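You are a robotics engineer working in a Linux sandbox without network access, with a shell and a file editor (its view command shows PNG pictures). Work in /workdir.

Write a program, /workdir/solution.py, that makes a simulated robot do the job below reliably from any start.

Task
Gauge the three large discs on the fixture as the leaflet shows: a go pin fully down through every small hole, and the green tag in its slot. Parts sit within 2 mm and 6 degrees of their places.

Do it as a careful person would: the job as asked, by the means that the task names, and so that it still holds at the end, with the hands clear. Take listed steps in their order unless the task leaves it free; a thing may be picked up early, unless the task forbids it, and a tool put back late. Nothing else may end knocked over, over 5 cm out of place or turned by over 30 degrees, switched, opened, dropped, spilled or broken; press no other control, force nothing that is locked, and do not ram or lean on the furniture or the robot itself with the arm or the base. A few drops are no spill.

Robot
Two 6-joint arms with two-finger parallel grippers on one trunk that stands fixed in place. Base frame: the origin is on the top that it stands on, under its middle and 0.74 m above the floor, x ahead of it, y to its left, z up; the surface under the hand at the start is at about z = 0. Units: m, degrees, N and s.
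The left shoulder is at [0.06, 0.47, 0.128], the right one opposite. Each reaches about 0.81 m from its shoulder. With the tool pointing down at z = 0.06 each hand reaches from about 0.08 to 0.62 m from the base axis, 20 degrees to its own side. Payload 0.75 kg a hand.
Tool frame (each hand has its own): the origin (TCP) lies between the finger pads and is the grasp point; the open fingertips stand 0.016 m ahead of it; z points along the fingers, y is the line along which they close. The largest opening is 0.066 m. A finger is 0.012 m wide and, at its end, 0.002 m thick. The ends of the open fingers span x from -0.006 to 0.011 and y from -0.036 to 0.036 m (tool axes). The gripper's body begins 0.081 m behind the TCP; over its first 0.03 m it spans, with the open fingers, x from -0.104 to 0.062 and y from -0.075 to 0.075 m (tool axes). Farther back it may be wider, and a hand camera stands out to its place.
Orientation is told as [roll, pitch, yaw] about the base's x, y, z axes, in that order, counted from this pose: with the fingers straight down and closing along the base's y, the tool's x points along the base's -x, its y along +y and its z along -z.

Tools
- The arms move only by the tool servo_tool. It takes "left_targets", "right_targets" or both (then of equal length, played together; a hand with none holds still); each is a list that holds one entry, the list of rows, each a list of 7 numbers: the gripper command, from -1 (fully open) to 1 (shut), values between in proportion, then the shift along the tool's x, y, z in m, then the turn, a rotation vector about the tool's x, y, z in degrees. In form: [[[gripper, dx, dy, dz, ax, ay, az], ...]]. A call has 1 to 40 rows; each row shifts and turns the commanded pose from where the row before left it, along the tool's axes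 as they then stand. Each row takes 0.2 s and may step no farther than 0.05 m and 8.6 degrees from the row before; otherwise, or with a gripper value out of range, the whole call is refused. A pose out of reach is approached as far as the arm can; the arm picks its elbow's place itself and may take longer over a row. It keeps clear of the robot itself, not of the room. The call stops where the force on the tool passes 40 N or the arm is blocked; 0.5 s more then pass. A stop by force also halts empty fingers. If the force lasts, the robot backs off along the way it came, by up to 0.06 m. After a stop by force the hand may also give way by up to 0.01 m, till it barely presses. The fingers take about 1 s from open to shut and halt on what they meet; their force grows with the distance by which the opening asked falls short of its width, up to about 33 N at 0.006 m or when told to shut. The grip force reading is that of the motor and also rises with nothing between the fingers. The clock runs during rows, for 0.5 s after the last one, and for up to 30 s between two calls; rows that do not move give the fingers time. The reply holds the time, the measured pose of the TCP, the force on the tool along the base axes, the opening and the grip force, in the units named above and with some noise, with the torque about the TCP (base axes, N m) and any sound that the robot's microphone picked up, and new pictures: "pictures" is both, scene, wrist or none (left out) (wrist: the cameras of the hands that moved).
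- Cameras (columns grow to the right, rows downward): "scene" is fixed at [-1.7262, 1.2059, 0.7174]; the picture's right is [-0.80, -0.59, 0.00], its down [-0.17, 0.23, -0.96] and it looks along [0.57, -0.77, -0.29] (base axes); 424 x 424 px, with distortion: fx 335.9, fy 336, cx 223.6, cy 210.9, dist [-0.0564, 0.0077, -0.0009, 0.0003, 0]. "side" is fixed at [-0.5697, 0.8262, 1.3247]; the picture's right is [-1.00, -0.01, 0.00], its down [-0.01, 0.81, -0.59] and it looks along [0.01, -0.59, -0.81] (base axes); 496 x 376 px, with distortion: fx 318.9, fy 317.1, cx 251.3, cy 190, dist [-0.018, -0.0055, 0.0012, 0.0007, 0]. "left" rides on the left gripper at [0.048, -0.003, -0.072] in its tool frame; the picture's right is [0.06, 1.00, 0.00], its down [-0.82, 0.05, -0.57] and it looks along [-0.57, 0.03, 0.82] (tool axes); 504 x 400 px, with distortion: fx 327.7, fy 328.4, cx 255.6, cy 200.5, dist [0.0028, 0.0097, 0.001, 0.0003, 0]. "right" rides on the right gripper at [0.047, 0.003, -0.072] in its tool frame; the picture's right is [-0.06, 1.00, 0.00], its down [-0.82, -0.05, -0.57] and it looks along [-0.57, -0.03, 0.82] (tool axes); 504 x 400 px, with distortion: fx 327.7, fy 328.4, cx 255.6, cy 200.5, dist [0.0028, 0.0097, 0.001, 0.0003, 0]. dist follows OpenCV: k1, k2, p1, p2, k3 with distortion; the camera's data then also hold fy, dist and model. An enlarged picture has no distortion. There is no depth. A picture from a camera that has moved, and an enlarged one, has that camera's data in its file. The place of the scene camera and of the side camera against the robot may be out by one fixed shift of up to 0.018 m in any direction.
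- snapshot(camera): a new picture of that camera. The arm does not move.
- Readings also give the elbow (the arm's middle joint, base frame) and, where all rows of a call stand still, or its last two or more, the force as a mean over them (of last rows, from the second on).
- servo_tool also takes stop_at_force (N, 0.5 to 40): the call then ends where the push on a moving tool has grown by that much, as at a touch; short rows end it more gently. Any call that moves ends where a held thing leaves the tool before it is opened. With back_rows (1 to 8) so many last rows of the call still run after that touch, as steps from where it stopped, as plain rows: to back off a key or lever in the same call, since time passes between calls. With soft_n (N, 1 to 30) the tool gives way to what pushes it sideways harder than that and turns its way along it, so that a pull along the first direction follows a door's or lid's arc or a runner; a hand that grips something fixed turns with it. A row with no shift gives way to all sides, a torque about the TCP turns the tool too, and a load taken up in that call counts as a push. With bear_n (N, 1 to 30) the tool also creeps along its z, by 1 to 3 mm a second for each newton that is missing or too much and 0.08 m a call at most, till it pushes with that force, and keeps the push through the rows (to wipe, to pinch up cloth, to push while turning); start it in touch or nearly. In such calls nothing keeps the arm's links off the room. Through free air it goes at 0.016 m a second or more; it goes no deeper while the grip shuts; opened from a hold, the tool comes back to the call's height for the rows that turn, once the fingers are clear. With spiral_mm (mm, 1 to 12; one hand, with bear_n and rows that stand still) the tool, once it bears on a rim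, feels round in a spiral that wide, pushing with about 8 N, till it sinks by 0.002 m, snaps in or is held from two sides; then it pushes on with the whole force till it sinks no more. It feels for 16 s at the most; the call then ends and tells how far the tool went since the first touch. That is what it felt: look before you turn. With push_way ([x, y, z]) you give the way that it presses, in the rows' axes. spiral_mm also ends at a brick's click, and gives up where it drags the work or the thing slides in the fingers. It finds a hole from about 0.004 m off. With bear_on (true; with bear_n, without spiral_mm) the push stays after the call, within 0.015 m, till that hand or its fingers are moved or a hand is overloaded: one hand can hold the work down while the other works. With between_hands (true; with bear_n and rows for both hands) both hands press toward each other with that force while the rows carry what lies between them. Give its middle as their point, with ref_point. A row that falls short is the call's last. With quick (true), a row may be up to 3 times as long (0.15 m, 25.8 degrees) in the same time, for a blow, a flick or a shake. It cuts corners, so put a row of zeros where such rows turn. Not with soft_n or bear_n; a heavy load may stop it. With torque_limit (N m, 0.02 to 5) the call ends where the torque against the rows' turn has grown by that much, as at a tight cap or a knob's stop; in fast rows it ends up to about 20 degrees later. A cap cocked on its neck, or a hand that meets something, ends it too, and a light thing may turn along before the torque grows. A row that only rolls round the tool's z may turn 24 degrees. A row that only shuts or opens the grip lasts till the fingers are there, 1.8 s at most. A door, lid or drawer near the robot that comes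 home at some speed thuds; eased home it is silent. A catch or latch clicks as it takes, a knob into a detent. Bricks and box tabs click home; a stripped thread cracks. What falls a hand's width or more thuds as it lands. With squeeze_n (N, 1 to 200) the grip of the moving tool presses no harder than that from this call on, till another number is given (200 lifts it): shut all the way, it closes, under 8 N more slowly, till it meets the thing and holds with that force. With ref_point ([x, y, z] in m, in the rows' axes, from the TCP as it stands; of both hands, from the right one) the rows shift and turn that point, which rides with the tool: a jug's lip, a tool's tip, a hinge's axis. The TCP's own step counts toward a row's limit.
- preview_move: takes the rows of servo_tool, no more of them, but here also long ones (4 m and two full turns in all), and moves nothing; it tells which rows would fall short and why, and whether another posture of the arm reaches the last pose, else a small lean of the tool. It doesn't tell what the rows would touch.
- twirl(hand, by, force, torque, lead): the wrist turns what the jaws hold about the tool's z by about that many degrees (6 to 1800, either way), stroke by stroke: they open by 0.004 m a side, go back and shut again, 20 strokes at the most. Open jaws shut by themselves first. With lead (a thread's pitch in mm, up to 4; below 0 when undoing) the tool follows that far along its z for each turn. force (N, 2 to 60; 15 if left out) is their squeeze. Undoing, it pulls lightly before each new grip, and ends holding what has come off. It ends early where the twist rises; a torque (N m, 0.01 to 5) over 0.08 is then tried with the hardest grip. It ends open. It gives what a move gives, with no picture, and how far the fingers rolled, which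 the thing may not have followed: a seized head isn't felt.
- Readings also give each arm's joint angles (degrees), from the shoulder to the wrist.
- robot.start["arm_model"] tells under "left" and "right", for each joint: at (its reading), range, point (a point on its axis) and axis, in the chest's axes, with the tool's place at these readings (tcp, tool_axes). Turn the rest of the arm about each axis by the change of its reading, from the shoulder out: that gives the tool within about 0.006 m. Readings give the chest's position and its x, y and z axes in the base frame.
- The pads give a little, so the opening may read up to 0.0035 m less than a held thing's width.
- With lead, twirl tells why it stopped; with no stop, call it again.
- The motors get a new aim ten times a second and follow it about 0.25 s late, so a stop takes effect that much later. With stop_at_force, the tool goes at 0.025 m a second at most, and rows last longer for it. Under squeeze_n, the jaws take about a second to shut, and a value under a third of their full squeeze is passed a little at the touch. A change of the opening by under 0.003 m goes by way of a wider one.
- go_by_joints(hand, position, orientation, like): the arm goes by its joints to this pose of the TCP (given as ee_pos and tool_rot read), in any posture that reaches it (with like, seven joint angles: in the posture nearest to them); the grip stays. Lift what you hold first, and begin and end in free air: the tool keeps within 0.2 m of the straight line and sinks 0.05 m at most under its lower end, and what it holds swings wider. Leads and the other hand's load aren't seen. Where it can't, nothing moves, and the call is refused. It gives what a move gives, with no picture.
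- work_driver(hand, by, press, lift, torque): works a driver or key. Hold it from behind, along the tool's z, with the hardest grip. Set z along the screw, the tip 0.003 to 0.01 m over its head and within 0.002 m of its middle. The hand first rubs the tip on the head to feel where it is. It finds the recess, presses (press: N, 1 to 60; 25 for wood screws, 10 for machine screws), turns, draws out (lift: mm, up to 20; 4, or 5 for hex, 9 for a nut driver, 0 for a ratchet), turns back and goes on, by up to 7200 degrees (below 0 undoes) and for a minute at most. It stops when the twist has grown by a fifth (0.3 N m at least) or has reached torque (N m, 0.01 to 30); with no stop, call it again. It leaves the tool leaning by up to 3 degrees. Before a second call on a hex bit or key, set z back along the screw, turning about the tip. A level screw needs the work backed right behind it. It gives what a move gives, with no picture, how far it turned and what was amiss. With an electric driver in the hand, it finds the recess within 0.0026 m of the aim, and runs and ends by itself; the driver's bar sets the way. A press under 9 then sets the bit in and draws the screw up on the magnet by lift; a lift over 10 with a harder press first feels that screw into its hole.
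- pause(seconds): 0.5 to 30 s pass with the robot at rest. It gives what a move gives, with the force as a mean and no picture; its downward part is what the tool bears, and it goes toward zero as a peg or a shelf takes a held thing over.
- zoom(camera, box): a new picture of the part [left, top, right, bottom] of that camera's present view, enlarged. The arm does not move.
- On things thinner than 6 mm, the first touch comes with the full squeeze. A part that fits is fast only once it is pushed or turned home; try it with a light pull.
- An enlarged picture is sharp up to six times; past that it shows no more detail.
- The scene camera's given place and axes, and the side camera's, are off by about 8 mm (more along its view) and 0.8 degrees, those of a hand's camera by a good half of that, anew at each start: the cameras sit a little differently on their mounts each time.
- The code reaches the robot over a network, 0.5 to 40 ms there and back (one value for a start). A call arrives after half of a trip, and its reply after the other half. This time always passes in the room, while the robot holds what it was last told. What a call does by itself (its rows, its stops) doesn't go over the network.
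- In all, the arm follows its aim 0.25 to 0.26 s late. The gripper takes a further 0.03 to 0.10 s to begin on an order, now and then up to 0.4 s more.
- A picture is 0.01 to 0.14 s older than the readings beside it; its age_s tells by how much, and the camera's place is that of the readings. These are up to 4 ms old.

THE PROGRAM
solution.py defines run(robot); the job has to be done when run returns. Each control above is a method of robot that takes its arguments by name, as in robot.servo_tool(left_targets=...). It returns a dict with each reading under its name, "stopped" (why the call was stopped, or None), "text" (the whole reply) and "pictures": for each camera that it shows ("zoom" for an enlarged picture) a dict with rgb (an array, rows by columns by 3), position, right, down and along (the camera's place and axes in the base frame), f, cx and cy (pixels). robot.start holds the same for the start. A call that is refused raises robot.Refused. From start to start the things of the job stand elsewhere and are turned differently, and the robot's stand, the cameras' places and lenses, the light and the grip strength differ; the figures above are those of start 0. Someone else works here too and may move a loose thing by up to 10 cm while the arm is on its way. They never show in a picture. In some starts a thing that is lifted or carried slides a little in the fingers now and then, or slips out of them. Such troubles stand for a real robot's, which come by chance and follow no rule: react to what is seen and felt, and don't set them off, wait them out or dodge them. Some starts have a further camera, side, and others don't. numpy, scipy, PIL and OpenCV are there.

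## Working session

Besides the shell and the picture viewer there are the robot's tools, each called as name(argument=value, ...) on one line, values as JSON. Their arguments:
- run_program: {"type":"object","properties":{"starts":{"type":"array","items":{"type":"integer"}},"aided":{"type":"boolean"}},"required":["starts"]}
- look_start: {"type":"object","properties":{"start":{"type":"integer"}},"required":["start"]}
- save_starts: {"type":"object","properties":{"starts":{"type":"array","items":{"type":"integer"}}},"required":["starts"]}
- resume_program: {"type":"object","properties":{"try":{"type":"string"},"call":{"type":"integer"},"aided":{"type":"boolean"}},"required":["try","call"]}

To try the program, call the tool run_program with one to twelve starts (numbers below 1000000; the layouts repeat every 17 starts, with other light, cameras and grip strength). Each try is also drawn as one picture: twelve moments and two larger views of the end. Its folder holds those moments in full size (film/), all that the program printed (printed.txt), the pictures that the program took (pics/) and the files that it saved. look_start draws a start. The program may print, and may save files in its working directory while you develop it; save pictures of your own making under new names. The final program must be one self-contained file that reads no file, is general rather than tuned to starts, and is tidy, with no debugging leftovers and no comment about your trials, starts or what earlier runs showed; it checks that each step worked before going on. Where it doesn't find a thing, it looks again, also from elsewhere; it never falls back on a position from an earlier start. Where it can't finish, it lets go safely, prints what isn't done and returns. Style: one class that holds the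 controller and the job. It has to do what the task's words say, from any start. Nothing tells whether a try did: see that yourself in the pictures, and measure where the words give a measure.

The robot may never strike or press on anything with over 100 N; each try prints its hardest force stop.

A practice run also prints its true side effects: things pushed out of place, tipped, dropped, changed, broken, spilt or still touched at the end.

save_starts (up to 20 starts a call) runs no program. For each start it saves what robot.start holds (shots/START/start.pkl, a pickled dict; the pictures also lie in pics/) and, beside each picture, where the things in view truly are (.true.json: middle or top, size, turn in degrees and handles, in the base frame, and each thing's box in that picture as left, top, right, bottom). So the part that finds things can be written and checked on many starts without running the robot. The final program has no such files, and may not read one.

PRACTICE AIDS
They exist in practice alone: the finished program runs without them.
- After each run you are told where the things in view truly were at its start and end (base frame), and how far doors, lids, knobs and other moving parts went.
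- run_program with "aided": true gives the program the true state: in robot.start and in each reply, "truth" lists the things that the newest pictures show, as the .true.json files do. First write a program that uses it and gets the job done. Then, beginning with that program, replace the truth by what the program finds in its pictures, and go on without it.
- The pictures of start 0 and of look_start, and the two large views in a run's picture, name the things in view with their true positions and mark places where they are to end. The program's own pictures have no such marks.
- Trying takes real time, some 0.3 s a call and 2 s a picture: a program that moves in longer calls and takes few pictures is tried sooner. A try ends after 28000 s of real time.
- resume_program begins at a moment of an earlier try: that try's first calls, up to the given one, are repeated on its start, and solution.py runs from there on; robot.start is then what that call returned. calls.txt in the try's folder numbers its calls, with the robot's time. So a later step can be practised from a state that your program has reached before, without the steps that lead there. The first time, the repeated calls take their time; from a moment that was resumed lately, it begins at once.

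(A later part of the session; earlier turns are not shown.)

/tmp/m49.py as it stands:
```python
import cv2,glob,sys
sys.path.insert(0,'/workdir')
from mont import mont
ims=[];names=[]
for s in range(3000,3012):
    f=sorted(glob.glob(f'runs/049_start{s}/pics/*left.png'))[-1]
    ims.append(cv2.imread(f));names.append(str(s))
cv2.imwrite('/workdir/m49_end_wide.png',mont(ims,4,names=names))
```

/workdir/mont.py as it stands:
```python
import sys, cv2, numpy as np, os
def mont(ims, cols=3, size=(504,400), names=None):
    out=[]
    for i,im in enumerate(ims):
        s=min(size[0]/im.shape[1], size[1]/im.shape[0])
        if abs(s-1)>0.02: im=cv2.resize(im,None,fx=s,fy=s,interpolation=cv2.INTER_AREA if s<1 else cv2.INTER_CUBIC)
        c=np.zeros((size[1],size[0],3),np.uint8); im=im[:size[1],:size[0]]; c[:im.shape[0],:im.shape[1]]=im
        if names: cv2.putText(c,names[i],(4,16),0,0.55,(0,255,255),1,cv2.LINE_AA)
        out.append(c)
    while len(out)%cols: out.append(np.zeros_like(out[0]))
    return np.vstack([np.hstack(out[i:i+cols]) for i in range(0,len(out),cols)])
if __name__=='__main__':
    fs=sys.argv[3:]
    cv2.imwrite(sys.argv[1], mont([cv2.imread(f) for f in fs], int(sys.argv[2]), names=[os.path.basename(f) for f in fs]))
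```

View /workdir/m49_end_wide.png

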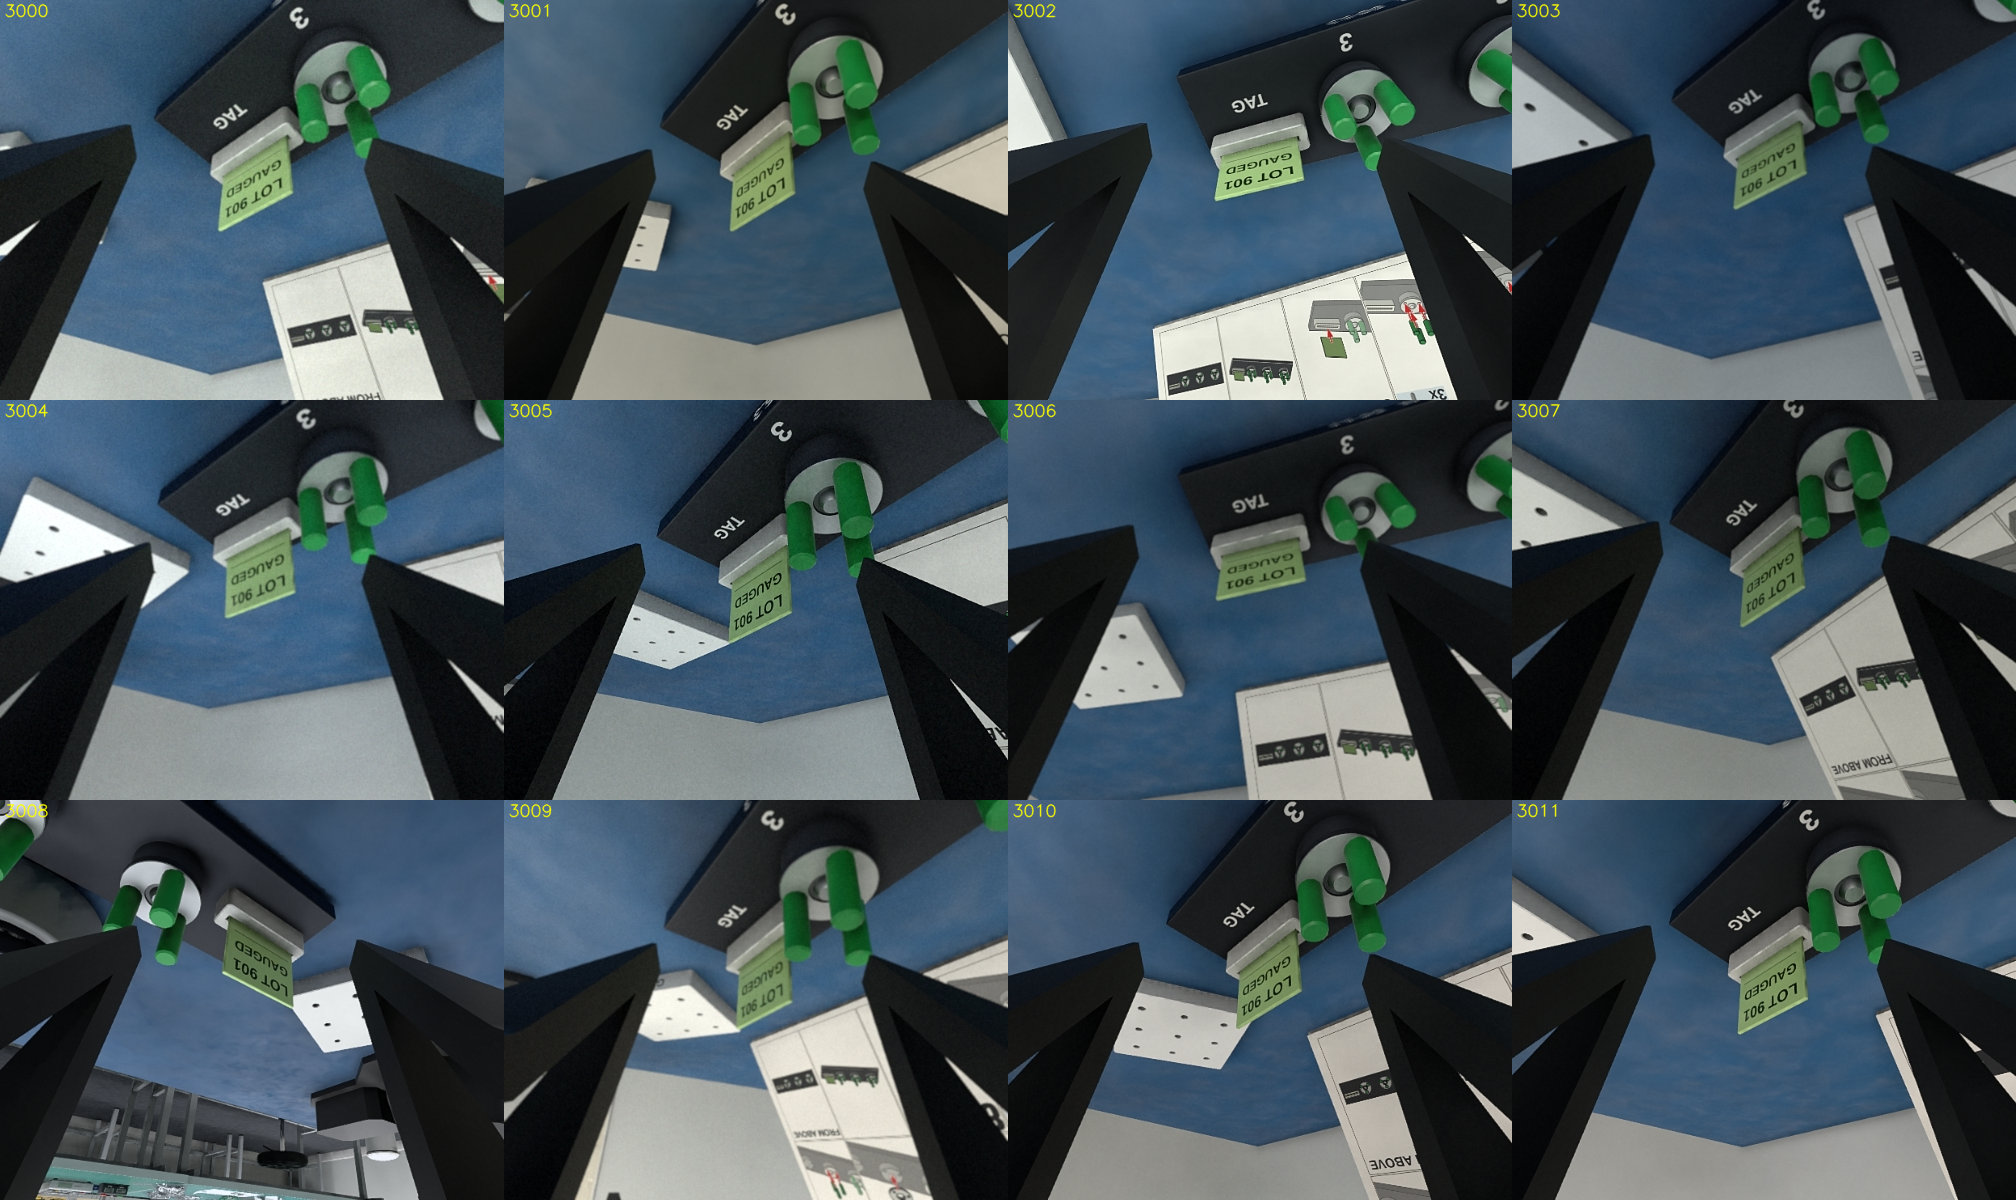

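View /workdir/runs/049_start3005/film.png

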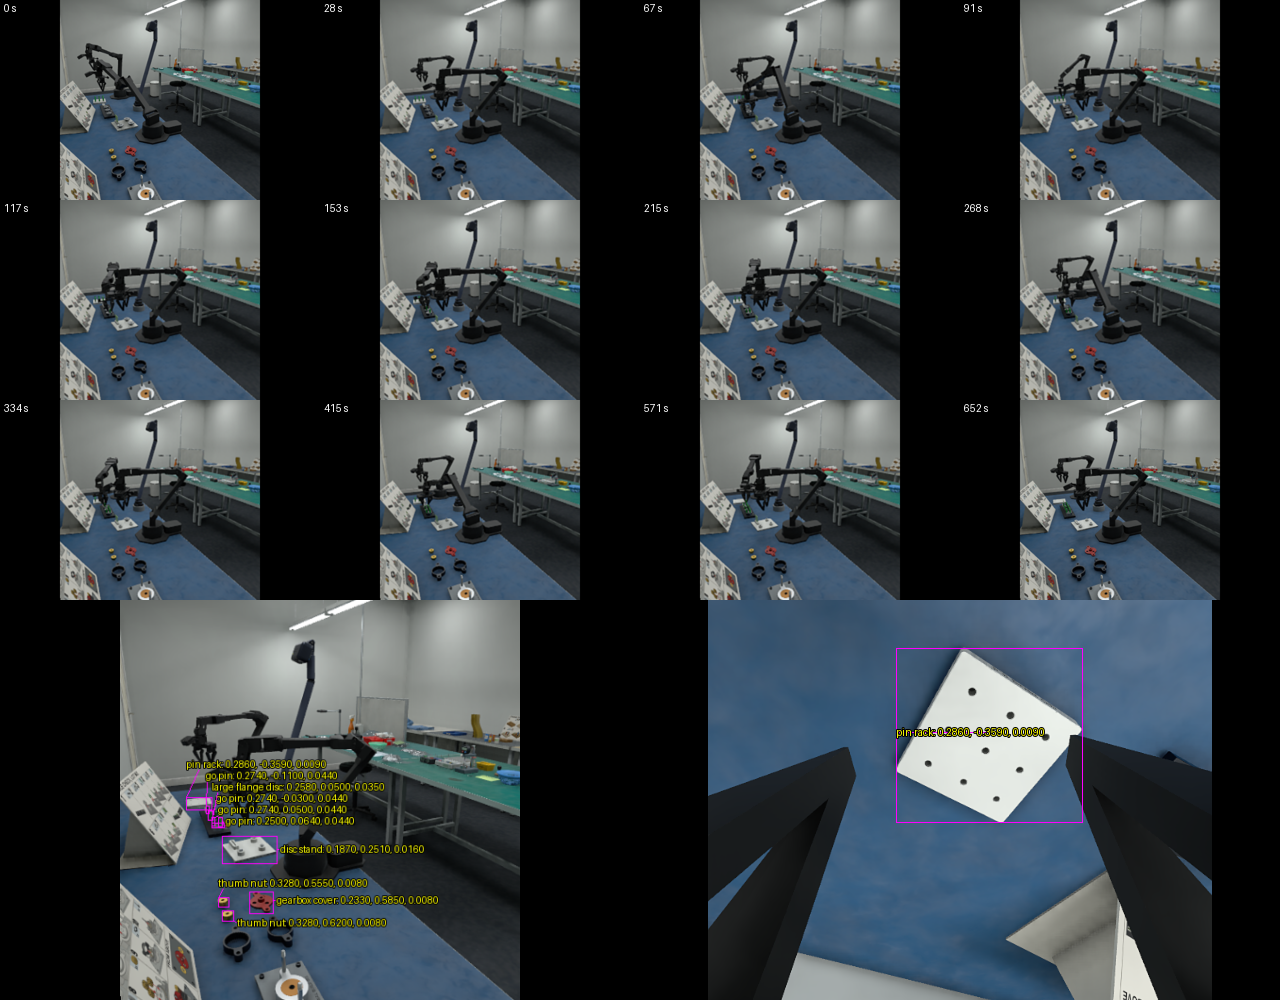

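```bash
cd /workdir && cat > /tmp/m49b.py <<'E'
import cv2,glob,sys,json,os
import numpy as np
for s in sys.argv[1:]:
    print('==',s)
    out=[]
    for f in sorted(glob.glob(f'runs/049_start{s}/pics/*.json')):
        b=os.path.basename(f)[:-5]
        if 'zoom' in b or b.startswith('000'): continue
        j=json.load(open(f))
        p=j.get('position')
        out.append(f"{b[:5]}({p[0]*100:.0f},{p[1]*100:.0f},{p[2]*100:.0f})")
    print(' '.join(out))
E
python /tmp/m49b.py 3005 3008; python -c "
import cv2;print(cv2.imread('runs/049_start3005/film.png').shape, cv2.imread('runs/049_start3000/film/11_680s.png').shape)"
```

```text
== 3005
002_l(18,43,27) 006_r(17,-43,27) 009_r(17,-11,30) 011_r(22,-14,30) 014_r(18,-31,32) 016_r(25,-37,32) 020_l(18,8,30) 023_l(14,34,32) 025_l(14,30,32) 028_l(19,35,17) 030_l(16,33,17) 034_l(18,32,12) 040_l(18,33,10) 045_l(24,14,16) 048_l(25,10,12) 062_l(25,12,14) 067_r(22,-47,17) 070_r(22,-45,14) 078_r(22,-46,10) 083_r(25,-2,18) 089_r(25,1,13) 109_r(25,-0,15) 112_r(18,-40,17) 114_r(19,-39,14) 123_r(19,-39,10) 128_r(29,-3,17) 132_r(28,-1,13) 155_r(29,-2,15) 157_r(21,-44,17) 161_r(23,-43,14) 168_r(22,-43,10) 173_r(19,-4,17) 178_r(21,-1,13) 196_r(20,-2,15) 199_l(13,35,17) 202_l(16,36,17) 204_l(16,34,12) 209_l(16,34,10) 214_l(23,5,16) 218_l(24,2,12) 238_l(24,3,14) 242_r(18,-35,17) 244_r(19,-34,14) 252_r(19,-34,10) 256_r(25,-10,17) 259_r(25,-7,14) 278_r(25,-8,15) 281_r(22,-40,17) 283_r(23,-39,14) 290_r(23,-39,10) 294_r(29,-11,17) 297_r(29,-8,14) 314_r(29,-9,15) 317_r(26,-47,16) 319_r(27,-45,13) 326_r(27,-46,10) 330_r(18,-12,17) 334_r(21,-10,13) 351_r(20,-11,15) 355_l(13,30,15) 357_l(8,27,15) 359_l(10,25,11) 364_l(10,25,8) 368_l(22,1,14) 371_l(24,-4,11) 384_l(23,-2,12) 388_r(21,-35,17) 390_r(22,-34,14) 398_r(22,-34,10) 402_r(22,-18,17) 407_r(23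,-15,14) 426_r(22,-16,16) 428_r(27,-43,16) 430_r(28,-42,13) 436_r(28,-42,10) 441_r(30,-20,17) 444_r(29,-17,13) 462_r(29,-18,15) 465_r(30,-20,16) 467_r(29,-18,14) 474_r(29,-18,10) 478_r(32,-20,16) 481_r(30,-17,12) 498_r(31,-18,14) 500_r(28,-40,16) 502_r(29,-39,13) 508_r(29,-39,10) 512_r(20,-21,17) 516_r(22,-18,13) 533_r(21,-19,16) 536_l(21,35,15) 538_l(22,31,13) 545_l(22,32,9) 550_l(27,-1,15) 555_l(27,-7,11) 566_l(27,-1,14) 571_l(27,-7,11) 588_l(17,-5,16)
== 3008
002_l(17,43,27) 006_r(18,-43,27) 009_r(17,-12,30) 011_r(13,-11,30) 014_r(17,-31,32) 016_r(8,-31,32) 020_l(12,10,30) 023_l(16,32,32) 025_l(6,32,32) 028_l(7,37,18) 030_l(8,37,18) 032_l(8,36,13) 038_l(7,37,11) 043_l(6,12,17) 049_l(8,11,13) 067_l(7,11,14) 072_r(8,-39,18) 076_r(8,-37,14) 084_r(8,-37,11) 090_r(11,4,18) 097_r(10,6,15) 115_r(10,5,16) 118_r(7,-37,18) 120_r(7,-36,14) 126_r(6,-36,11) 131_r(14,3,18) 135_r(13,5,15) 148_r(14,3,17) 153_r(13,5,15) 174_r(13,4,16) 176_r(3,-36,17) 179_r(3,-34,14) 186_r(3,-34,11) 191_r(6,2,18) 197_r(7,4,14) 220_r(6,3,16) 224_l(5,34,17) 226_l(-0,33,18) 228_l(0,32,13) 233_l(-0,33,11) 238_l(8,4,17) 242_l(9,3,13) 257_l(8,4,14) 261_r(18,-36,16) 263_r(17,-34,13) 271_r(17,-34,9) 275_r(17,-4,17) 281_r(15,-1,13) 304_r(16,-2,14) 306_r(8,-34,17) 308_r(8,-32,14) 316_r(9,-32,11) 320_r(14,-5,18) 324_r(13,-3,15) 344_r(13,-4,16) 347_r(-5,-27,15) 350_r(-3,-27,12) 357_r(-3,-27,9) 361_r(15,-10,16) 367_r(13,-6,12) 390_r(14,-7,14) 393_l(1,28,17) 395_l(9,28,17) 397_l(8,27,12) 403_l(8,27,10) 407_l(7,1,16) 411_l(8,-2,12) 426_l(8,-0,13) 430_r(15,-34,17) 432_r(15,-32,13) 440_r(15,-32,10) 445_r(11,-15,17) 451_r(10,-11,14) 469_r(10,-12,16) 472_r(13,-32,16) 474_r(13,-30,13) 481_r(13,-30,10) 485_r(16,-15,17) 489_r(15,-12,13) 507_r(15,-13,16) 509_r(1,-29,16) 511_r(2,-27,13) 517_r(2,-27,10) 521_r(7,-16,17) 526_r(8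,-13,14) 547_r(7,-14,16) 550_l(7,36,18) 553_l(7,33,15) 561_l(7,33,11) 565_l(11,-1,17) 572_l(11,-5,14) 584_l(10,-1,17) 589_l(11,-5,14) 603_l(10,-1,17) 608_l(11,-5,14) 624_l(11,-1,17) 630_l(11,-5,15) 648_l(10,-1,16) 651_l(11,-4,14) 665_l(10,-1,17) 671_l(11,-4,14) 684_l(10,-1,17) 687_l(11,-5,15) 707_l(10,-2,17) 712_l(10,-4,14) 729_l(22,-3,18) 732_l(10,-3,18) 735_l(10,-5,16) 742_l(10,-5,12) 746_l(11,-0,16) 751_l(11,-4,13) 773_l(22,-3,18)
(1000, 1280, 3) (400, 640, 3)
```

```bash
cd /workdir && P=runs/049_start3005/pics; python mont.py m49_3005.png 4 $P/441_right.png $P/444_right.png $P/445_zoom.png $P/462_right.png $P/465_right.png $P/467_right.png $P/474_right.png $P/481_right.png $P/498_right.png $P/555_left.png $P/566_left.png $P/571_left.png; P=runs/049_start3008/pics; python mont.py m49_3008.png 4 $P/561_left.png $P/573_zoom.png $P/590_zoom.png $P/609_zoom.png $P/631_zoom.png $P/652_zoom.png $P/672_zoom.png $P/688_zoom.png $P/713_zoom.png $P/730_zoom.png $P/752_zoom.png $P/774_zoom.png
```

```text
(no output)
```

View /workdir/m49_3005.png

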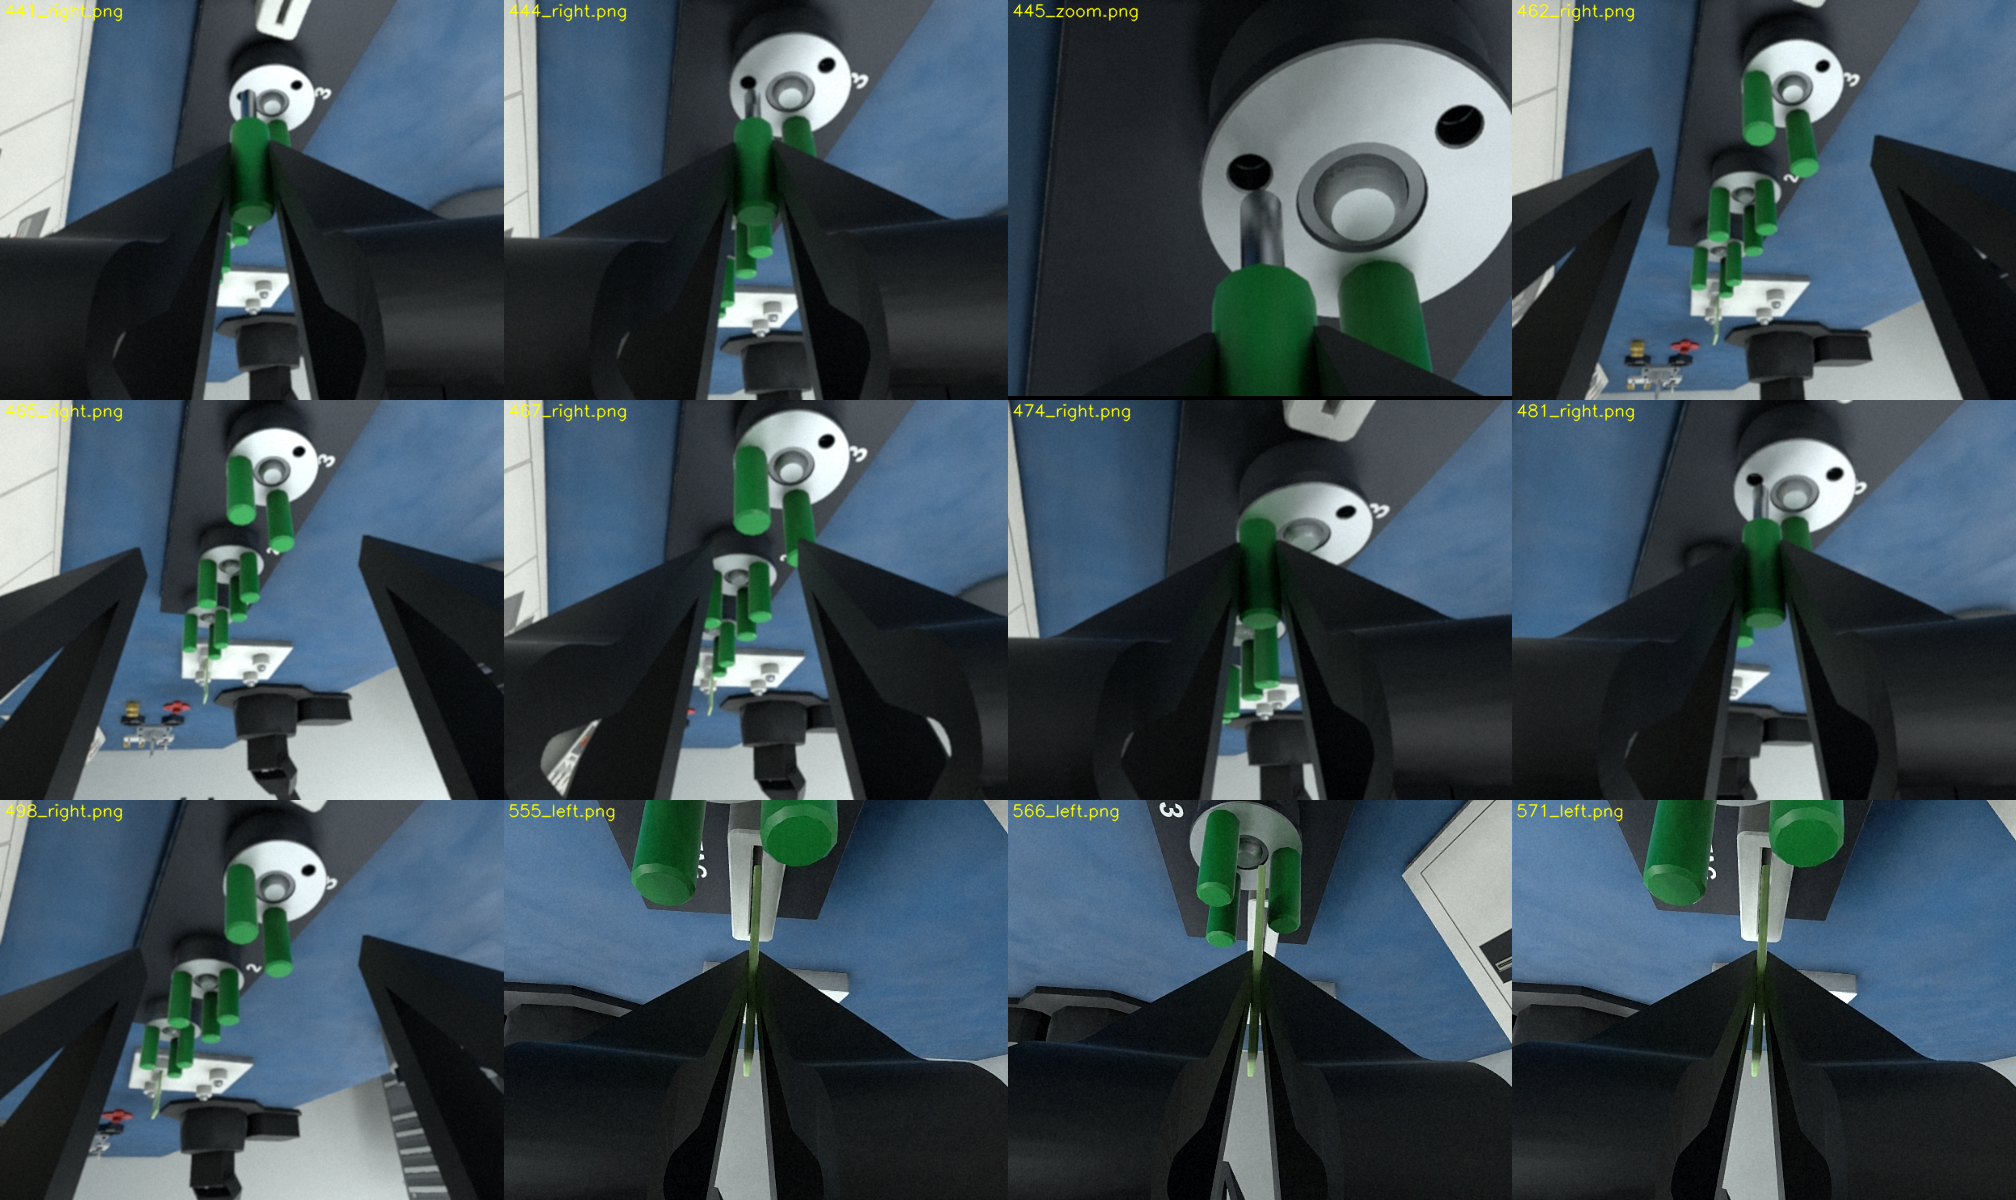

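View /workdir/m49_3008.png

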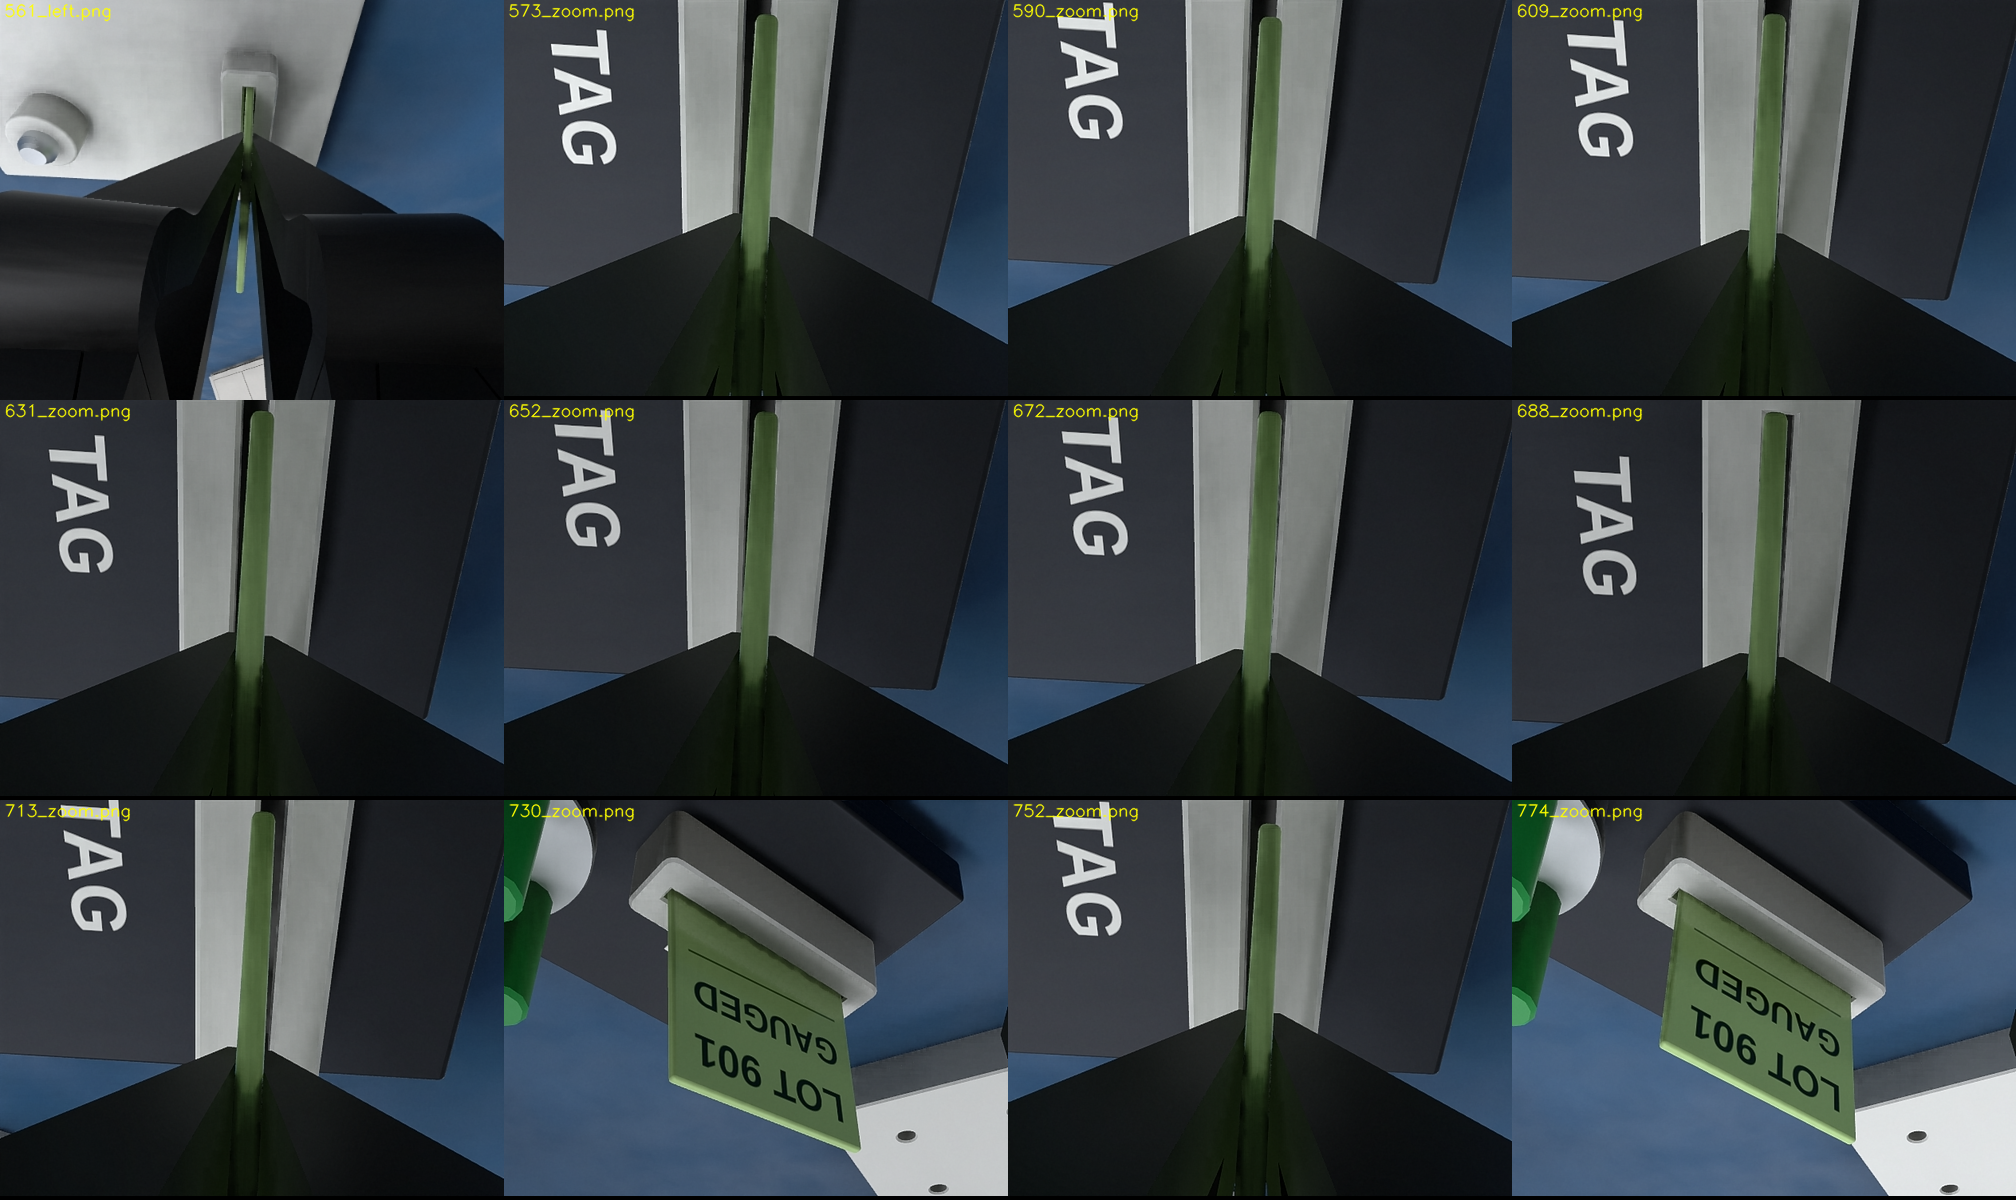

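```bash
cd /workdir && sed -i 's/\*left.png/*right.png/; s/m49_end_wide/m49_pins/' /tmp/m49.py && python /tmp/m49.py && cat > /tmp/m49c.py <<'E'
import glob,json,os
for s in range(3000,3012):
    hi=[];n=0
    for f in sorted(glob.glob(f'runs/049_start{s}/pics/*.json')):
        b=os.path.basename(f)[:-5]
        if 'zoom' in b or b.startswith('000'): continue
        n+=1
        p=json.load(open(f))['position']
        if p[2]>0.205: hi.append(b[:5])
    print(s,n,' '.join(hi))
E
python /tmp/m49c.py; python /tmp/m49b.py 3000 3002 3004 3011
```

```text
3000 94 002_l 006_r 009_r 011_r 014_r 016_r 020_l 023_l 025_l
3001 89 002_l 006_r 009_r 011_r 014_r 018_l 020_l 023_l
3002 98 002_l 006_r 009_r 011_r 014_r 016_r 020_l 023_l 613_l
3003 89 002_l 006_r 009_r 011_r 014_r 016_r 020_l 023_l
3004 94 002_l 006_r 009_r 011_r 014_r 016_r 020_l 023_l 025_l
3005 98 002_l 006_r 009_r 011_r 014_r 016_r 020_l 023_l 025_l
3006 90 002_l 006_r 009_r 011_r 014_r 016_r 020_l 023_l 025_l 573_l
3007 89 002_l 006_r 009_r 011_r 014_r 016_r 020_l 023_l
3008 112 002_l 006_r 009_r 011_r 014_r 016_r 020_l 023_l 025_l
3009 92 002_l 006_r 009_r 011_r 014_r 016_r 020_l 023_l 025_l
3010 89 002_l 006_r 009_r 011_r 014_r 018_l 020_l 023_l
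3011 91 002_l 006_r 009_r 011_r 014_r 018_l 020_l 023_l
== 3000
002_l(17,43,27) 006_r(18,-43,27) 009_r(17,-10,31) 011_r(24,-9,30) 014_r(15,-33,32) 016_r(19,-32,32) 020_l(25,13,31) 023_l(12,37,32) 025_l(23,38,32) 028_l(30,45,17) 030_l(29,42,17) 032_l(30,42,13) 038_l(30,42,10) 042_l(29,23,17) 048_l(30,21,13) 065_l(29,22,14) 070_r(9,-24,14) 075_r(11,-26,11) 083_r(11,-26,7) 089_r(26,2,14) 096_r(28,8,11) 120_r(27,6,12) 123_r(12,-25,14) 126_r(15,-26,11) 134_r(15,-26,7) 139_r(29,1,14) 147_r(31,6,11) 172_r(30,4,12) 175_r(27,-43,15) 178_r(26,-40,12) 185_r(26,-40,9) 190_r(25,2,16) 194_r(27,6,12) 218_r(26,4,13) 222_l(24,44,17) 224_l(21,37,17) 228_l(23,38,12) 234_l(23,38,10) 238_l(31,16,16) 244_l(32,13,13) 256_l(31,14,14) 261_r(11,-27,16) 263_r(13,-27,13) 270_r(13,-27,9) 275_r(29,-3,17) 280_r(30,1,13) 301_r(29,-1,14) 303_r(14,-29,16) 305_r(17,-28,13) 313_r(17,-29,9) 317_r(33,-4,17) 322_r(33,-1,13) 342_r(33,-2,14) 345_r(23,-37,16) 347_r(24,-36,14) 354_r(24,-36,10) 358_r(24,-3,17) 366_r(26,-0,13) 386_r(25,-2,15) 389_l(26,37,17) 391_l(24,34,17) 393_l(26,34,13) 398_l(26,34,10) 403_l(29,8,16) 407_l(30,5,13) 420_l(30,6,14) 425_r(13,-26,16) 428_r(15,-25,13) 434_r(15,-25,10) 438_r(29,-11,16) 442_r(29,-7,13) 463_r(29,-9,14) 465_r(16,-26,16) 467_r(18,-25,13) 473_r(18,-25,9) 478_r(33,-12,17) 482_r(33,-8,13) 497_r(33,-10,14) 499_r(25,-34,16) 501_r(26,-33,13) 509_r(26,-33,10) 513_r(24,-11,17) 517_r(26,-8,13) 531_r(25,-9,15) 535_l(34,43,17) 537_l(35,41,14) 544_l(35,41,11) 548_l(33,6,17) 554_l(33,2,14) 566_l(33,6,16) 571_l(33,2,13) 579_l(33,6,16) 582_l(33,2,13) 599_l(23,3,19)
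== 3002
002_l(18,43,27) 006_r(18,-43,27) 009_r(16,-11,30) 011_r(12,-8,30) 014_r(15,-34,32) 016_r(7,-32,32) 020_l(13,13,32) 023_l(16,32,33) 025_l(19,41,17) 028_l(18,40,17) 030_l(19,40,13) 036_l(19,40,10) 041_l(15,22,16) 045_l(15,19,12) 063_l(15,20,14) 069_r(22,-33,16) 074_r(19,-33,12) 081_r(19,-33,9) 086_r(15,4,16) 093_r(15,8,12) 112_r(15,4,15) 118_l(13,21,17) 120_l(14,20,13) 126_l(14,20,11) 131_l(13,22,16) 134_l(14,20,12) 152_l(14,21,14) 157_r(15,4,16) 160_r(15,8,12) 182_r(15,6,14) 184_r(17,-32,16) 186_r(15,-32,13) 194_r(15,-32,9) 198_r(19,3,16) 206_r(19,7,13) 223_r(19,6,14) 226_r(-5,-30,16) 228_r(-2,-30,13) 234_r(-2,-30,9) 239_r(11,3,16) 243_r(13,6,13) 265_r(12,5,14) 269_l(12,39,17) 271_l(13,38,18) 273_l(14,38,13) 278_l(14,38,11) 283_l(12,10,17) 287_l(13,9,13) 304_l(13,9,14) 308_r(17,-35,17) 310_r(16,-33,13) 318_r(16,-33,10) 322_r(17,-2,17) 326_r(16,1,14) 344_r(16,-0,15) 346_r(15,-32,16) 348_r(14,-31,13) 354_r(14,-31,10) 359_r(20,-3,17) 363_r(20,0,14) 384_r(20,-1,15) 386_r(-1,-31,16) 389_r(1,-30,13) 395_r(1,-30,10) 400_r(11,-4,17) 404_r(13,-1,14) 420_r(12,-2,15) 424_l(15,33,17) 426_l(13,32,17) 428_l(14,31,12) 433_l(14,31,10) 437_l(15,6,16) 440_l(15,3,12) 456_l(15,4,13) 460_r(17,-32,17) 462_r(17,-30,14) 470_r(16,-30,10) 474_r(16,-10,17) 477_r(16,-7,14) 500_r(16,-8,16) 502_r(14,-31,16) 504_r(13,-29,13) 511_r(13,-29,10) 515_r(20,-11,17) 518_r(20,-8,14) 535_r(20,-9,16) 537_r(10,-30,17) 539_r(10,-28,13) 546_r(10,-28,10) 550_r(11,-12,17) 556_r(13,-9,14) 573_r(12,-10,15) 576_l(22,39,18) 580_l(23,37,15) 588_l(23,37,11) 592_l(16,4,17) 597_l(16,0,14) 613_l(6,-4,22)
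== 3004
002_l(18,43,27) 006_r(18,-43,27) 009_r(17,-10,30) 011_r(13,-14,31) 014_r(16,-33,33) 016_r(10,-36,33) 020_l(13,7,29) 023_l(17,32,32) 025_l(5,28,32) 028_l(13,32,17) 030_l(11,32,17) 035_l(11,30,12) 041_l(11,30,10) 046_l(15,12,16) 049_l(15,9,12) 067_l(15,10,14) 072_r(8,-39,20) 074_r(9,-38,16) 083_r(9,-38,13) 089_r(19,4,20) 095_r(18,5,16) 117_r(18,5,19) 120_r(10,-39,19) 122_r(11,-38,16) 130_r(11,-38,12) 134_r(21,-0,20) 141_r(20,2,16) 161_r(20,1,18) 164_r(8,-38,19) 166_r(8,-37,15) 172_r(8,-37,12) 177_r(13,-3,19) 181_r(14,-1,16) 203_r(13,-2,18) 207_l(7,36,17) 209_l(3,36,17) 211_l(3,34,12) 216_l(3,34,10) 221_l(18,3,16) 227_l(17,0,13) 243_l(17,1,14) 247_r(13,-40,18) 249_r(14,-39,15) 256_r(14,-39,12) 260_r(14,-10,19) 264_r(14,-7,16) 282_r(14,-8,17) 284_r(10,-38,18) 288_r(11,-37,14) 295_r(11,-37,11) 299_r(20,-12,18) 305_r(20,-9,15) 324_r(20,-10,17) 326_r(17,-32,16) 328_r(15,-31,13) 335_r(15,-31,10) 340_r(11,-15,17) 345_r(13,-11,14) 358_r(11,-14,17) 362_r(13,-11,14) 378_r(12,-13,16) 382_l(5,31,16) 384_l(-0,32,16) 386_l(0,30,11) 391_l(0,30,9) 395_l(13,-1,15) 401_l(14,-5,11) 415_l(13,-3,12) 420_r(13,-38,18) 422_r(14,-36,14) 428_r(14,-36,11) 432_r(13,-18,19) 436_r(14,-16,15) 454_r(14,-17,17) 456_r(4,-29,16) 458_r(6,-29,13) 464_r(6,-29,10) 469_r(21,-21,18) 472_r(20,-18,14) 491_r(20,-19,16) 493_r(18,-36,16) 495_r(18,-34,14) 503_r(18,-34,10) 507_r(11,-23,17) 511_r(13,-19,14) 528_r(12,-21,16) 531_l(14,31,16) 533_l(12,28,13) 541_l(12,28,9) 544_l(16,-3,16) 551_l(16,-8,12) 561_l(15,-3,15) 566_l(16,-8,12) 587_l(4,-8,17)
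== 3011
002_l(18,43,27) 006_r(17,-43,27) 009_r(17,-11,31) 011_r(24,-13,29) 014_r(18,-31,33) 018_l(24,10,30) 020_l(14,35,32) 023_l(24,34,33) 025_l(28,40,17) 028_l(26,37,17) 033_l(28,36,12) 038_l(28,37,10) 043_l(28,18,16) 049_l(29,15,12) 064_l(28,16,14) 069_r(6,-29,16) 072_r(9,-29,13) 080_r(8,-30,9) 085_r(27,1,17) 091_r(28,4,13) 115_r(28,3,14) 118_r(26,-38,15) 120_r(25,-37,12) 128_r(25,-37,9) 132_r(31,-2,16) 138_r(32,2,12) 161_r(32,0,14) 163_r(8,-30,16) 165_r(10,-30,13) 172_r(10,-29,10) 176_r(25,-1,17) 180_r(27,2,14) 196_r(26,1,15) 200_l(21,40,17) 202_l(19,33,16) 205_l(20,33,12) 211_l(20,33,10) 216_l(30,10,15) 223_l(30,7,12) 239_l(30,8,14) 244_r(18,-37,17) 247_r(19,-35,14) 253_r(19,-36,11) 258_r(27,-6,17) 264_r(28,-3,14) 283_r(28,-4,15) 285_r(12,-31,16) 289_r(14,-30,13) 296_r(14,-30,10) 300_r(36,-7,17) 304_r(35,-4,14) 326_r(36,-5,15) 328_r(22,-36,17) 330_r(22,-34,13) 337_r(22,-34,10) 342_r(24,-8,17) 346_r(26,-5,13) 367_r(25,-6,15) 370_l(22,33,16) 373_l(19,30,16) 375_l(21,29,11) 380_l(21,29,9) 384_l(27,4,15) 388_l(29,-0,11) 401_l(28,1,12) 405_r(9,-27,17) 407_r(11,-26,13) 414_r(11,-26,10) 419_r(30,-15,17) 423_r(30,-11,14) 442_r(31,-13,15) 444_r(12,-26,16) 446_r(14,-25,13) 453_r(13,-26,9) 457_r(37,-16,17) 461_r(36,-13,13) 478_r(36,-14,14) 480_r(22,-32,16) 483_r(23,-31,13) 489_r(23,-31,10) 494_r(25,-17,17) 499_r(27,-14,14) 516_r(26,-15,16) 520_l(31,39,16) 523_l(32,36,13) 531_l(32,36,9) 535_l(31,2,15) 542_l(32,-3,12) 558_l(31,2,15) 562_l(32,-3,12) 585_l(21,-2,17)
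```

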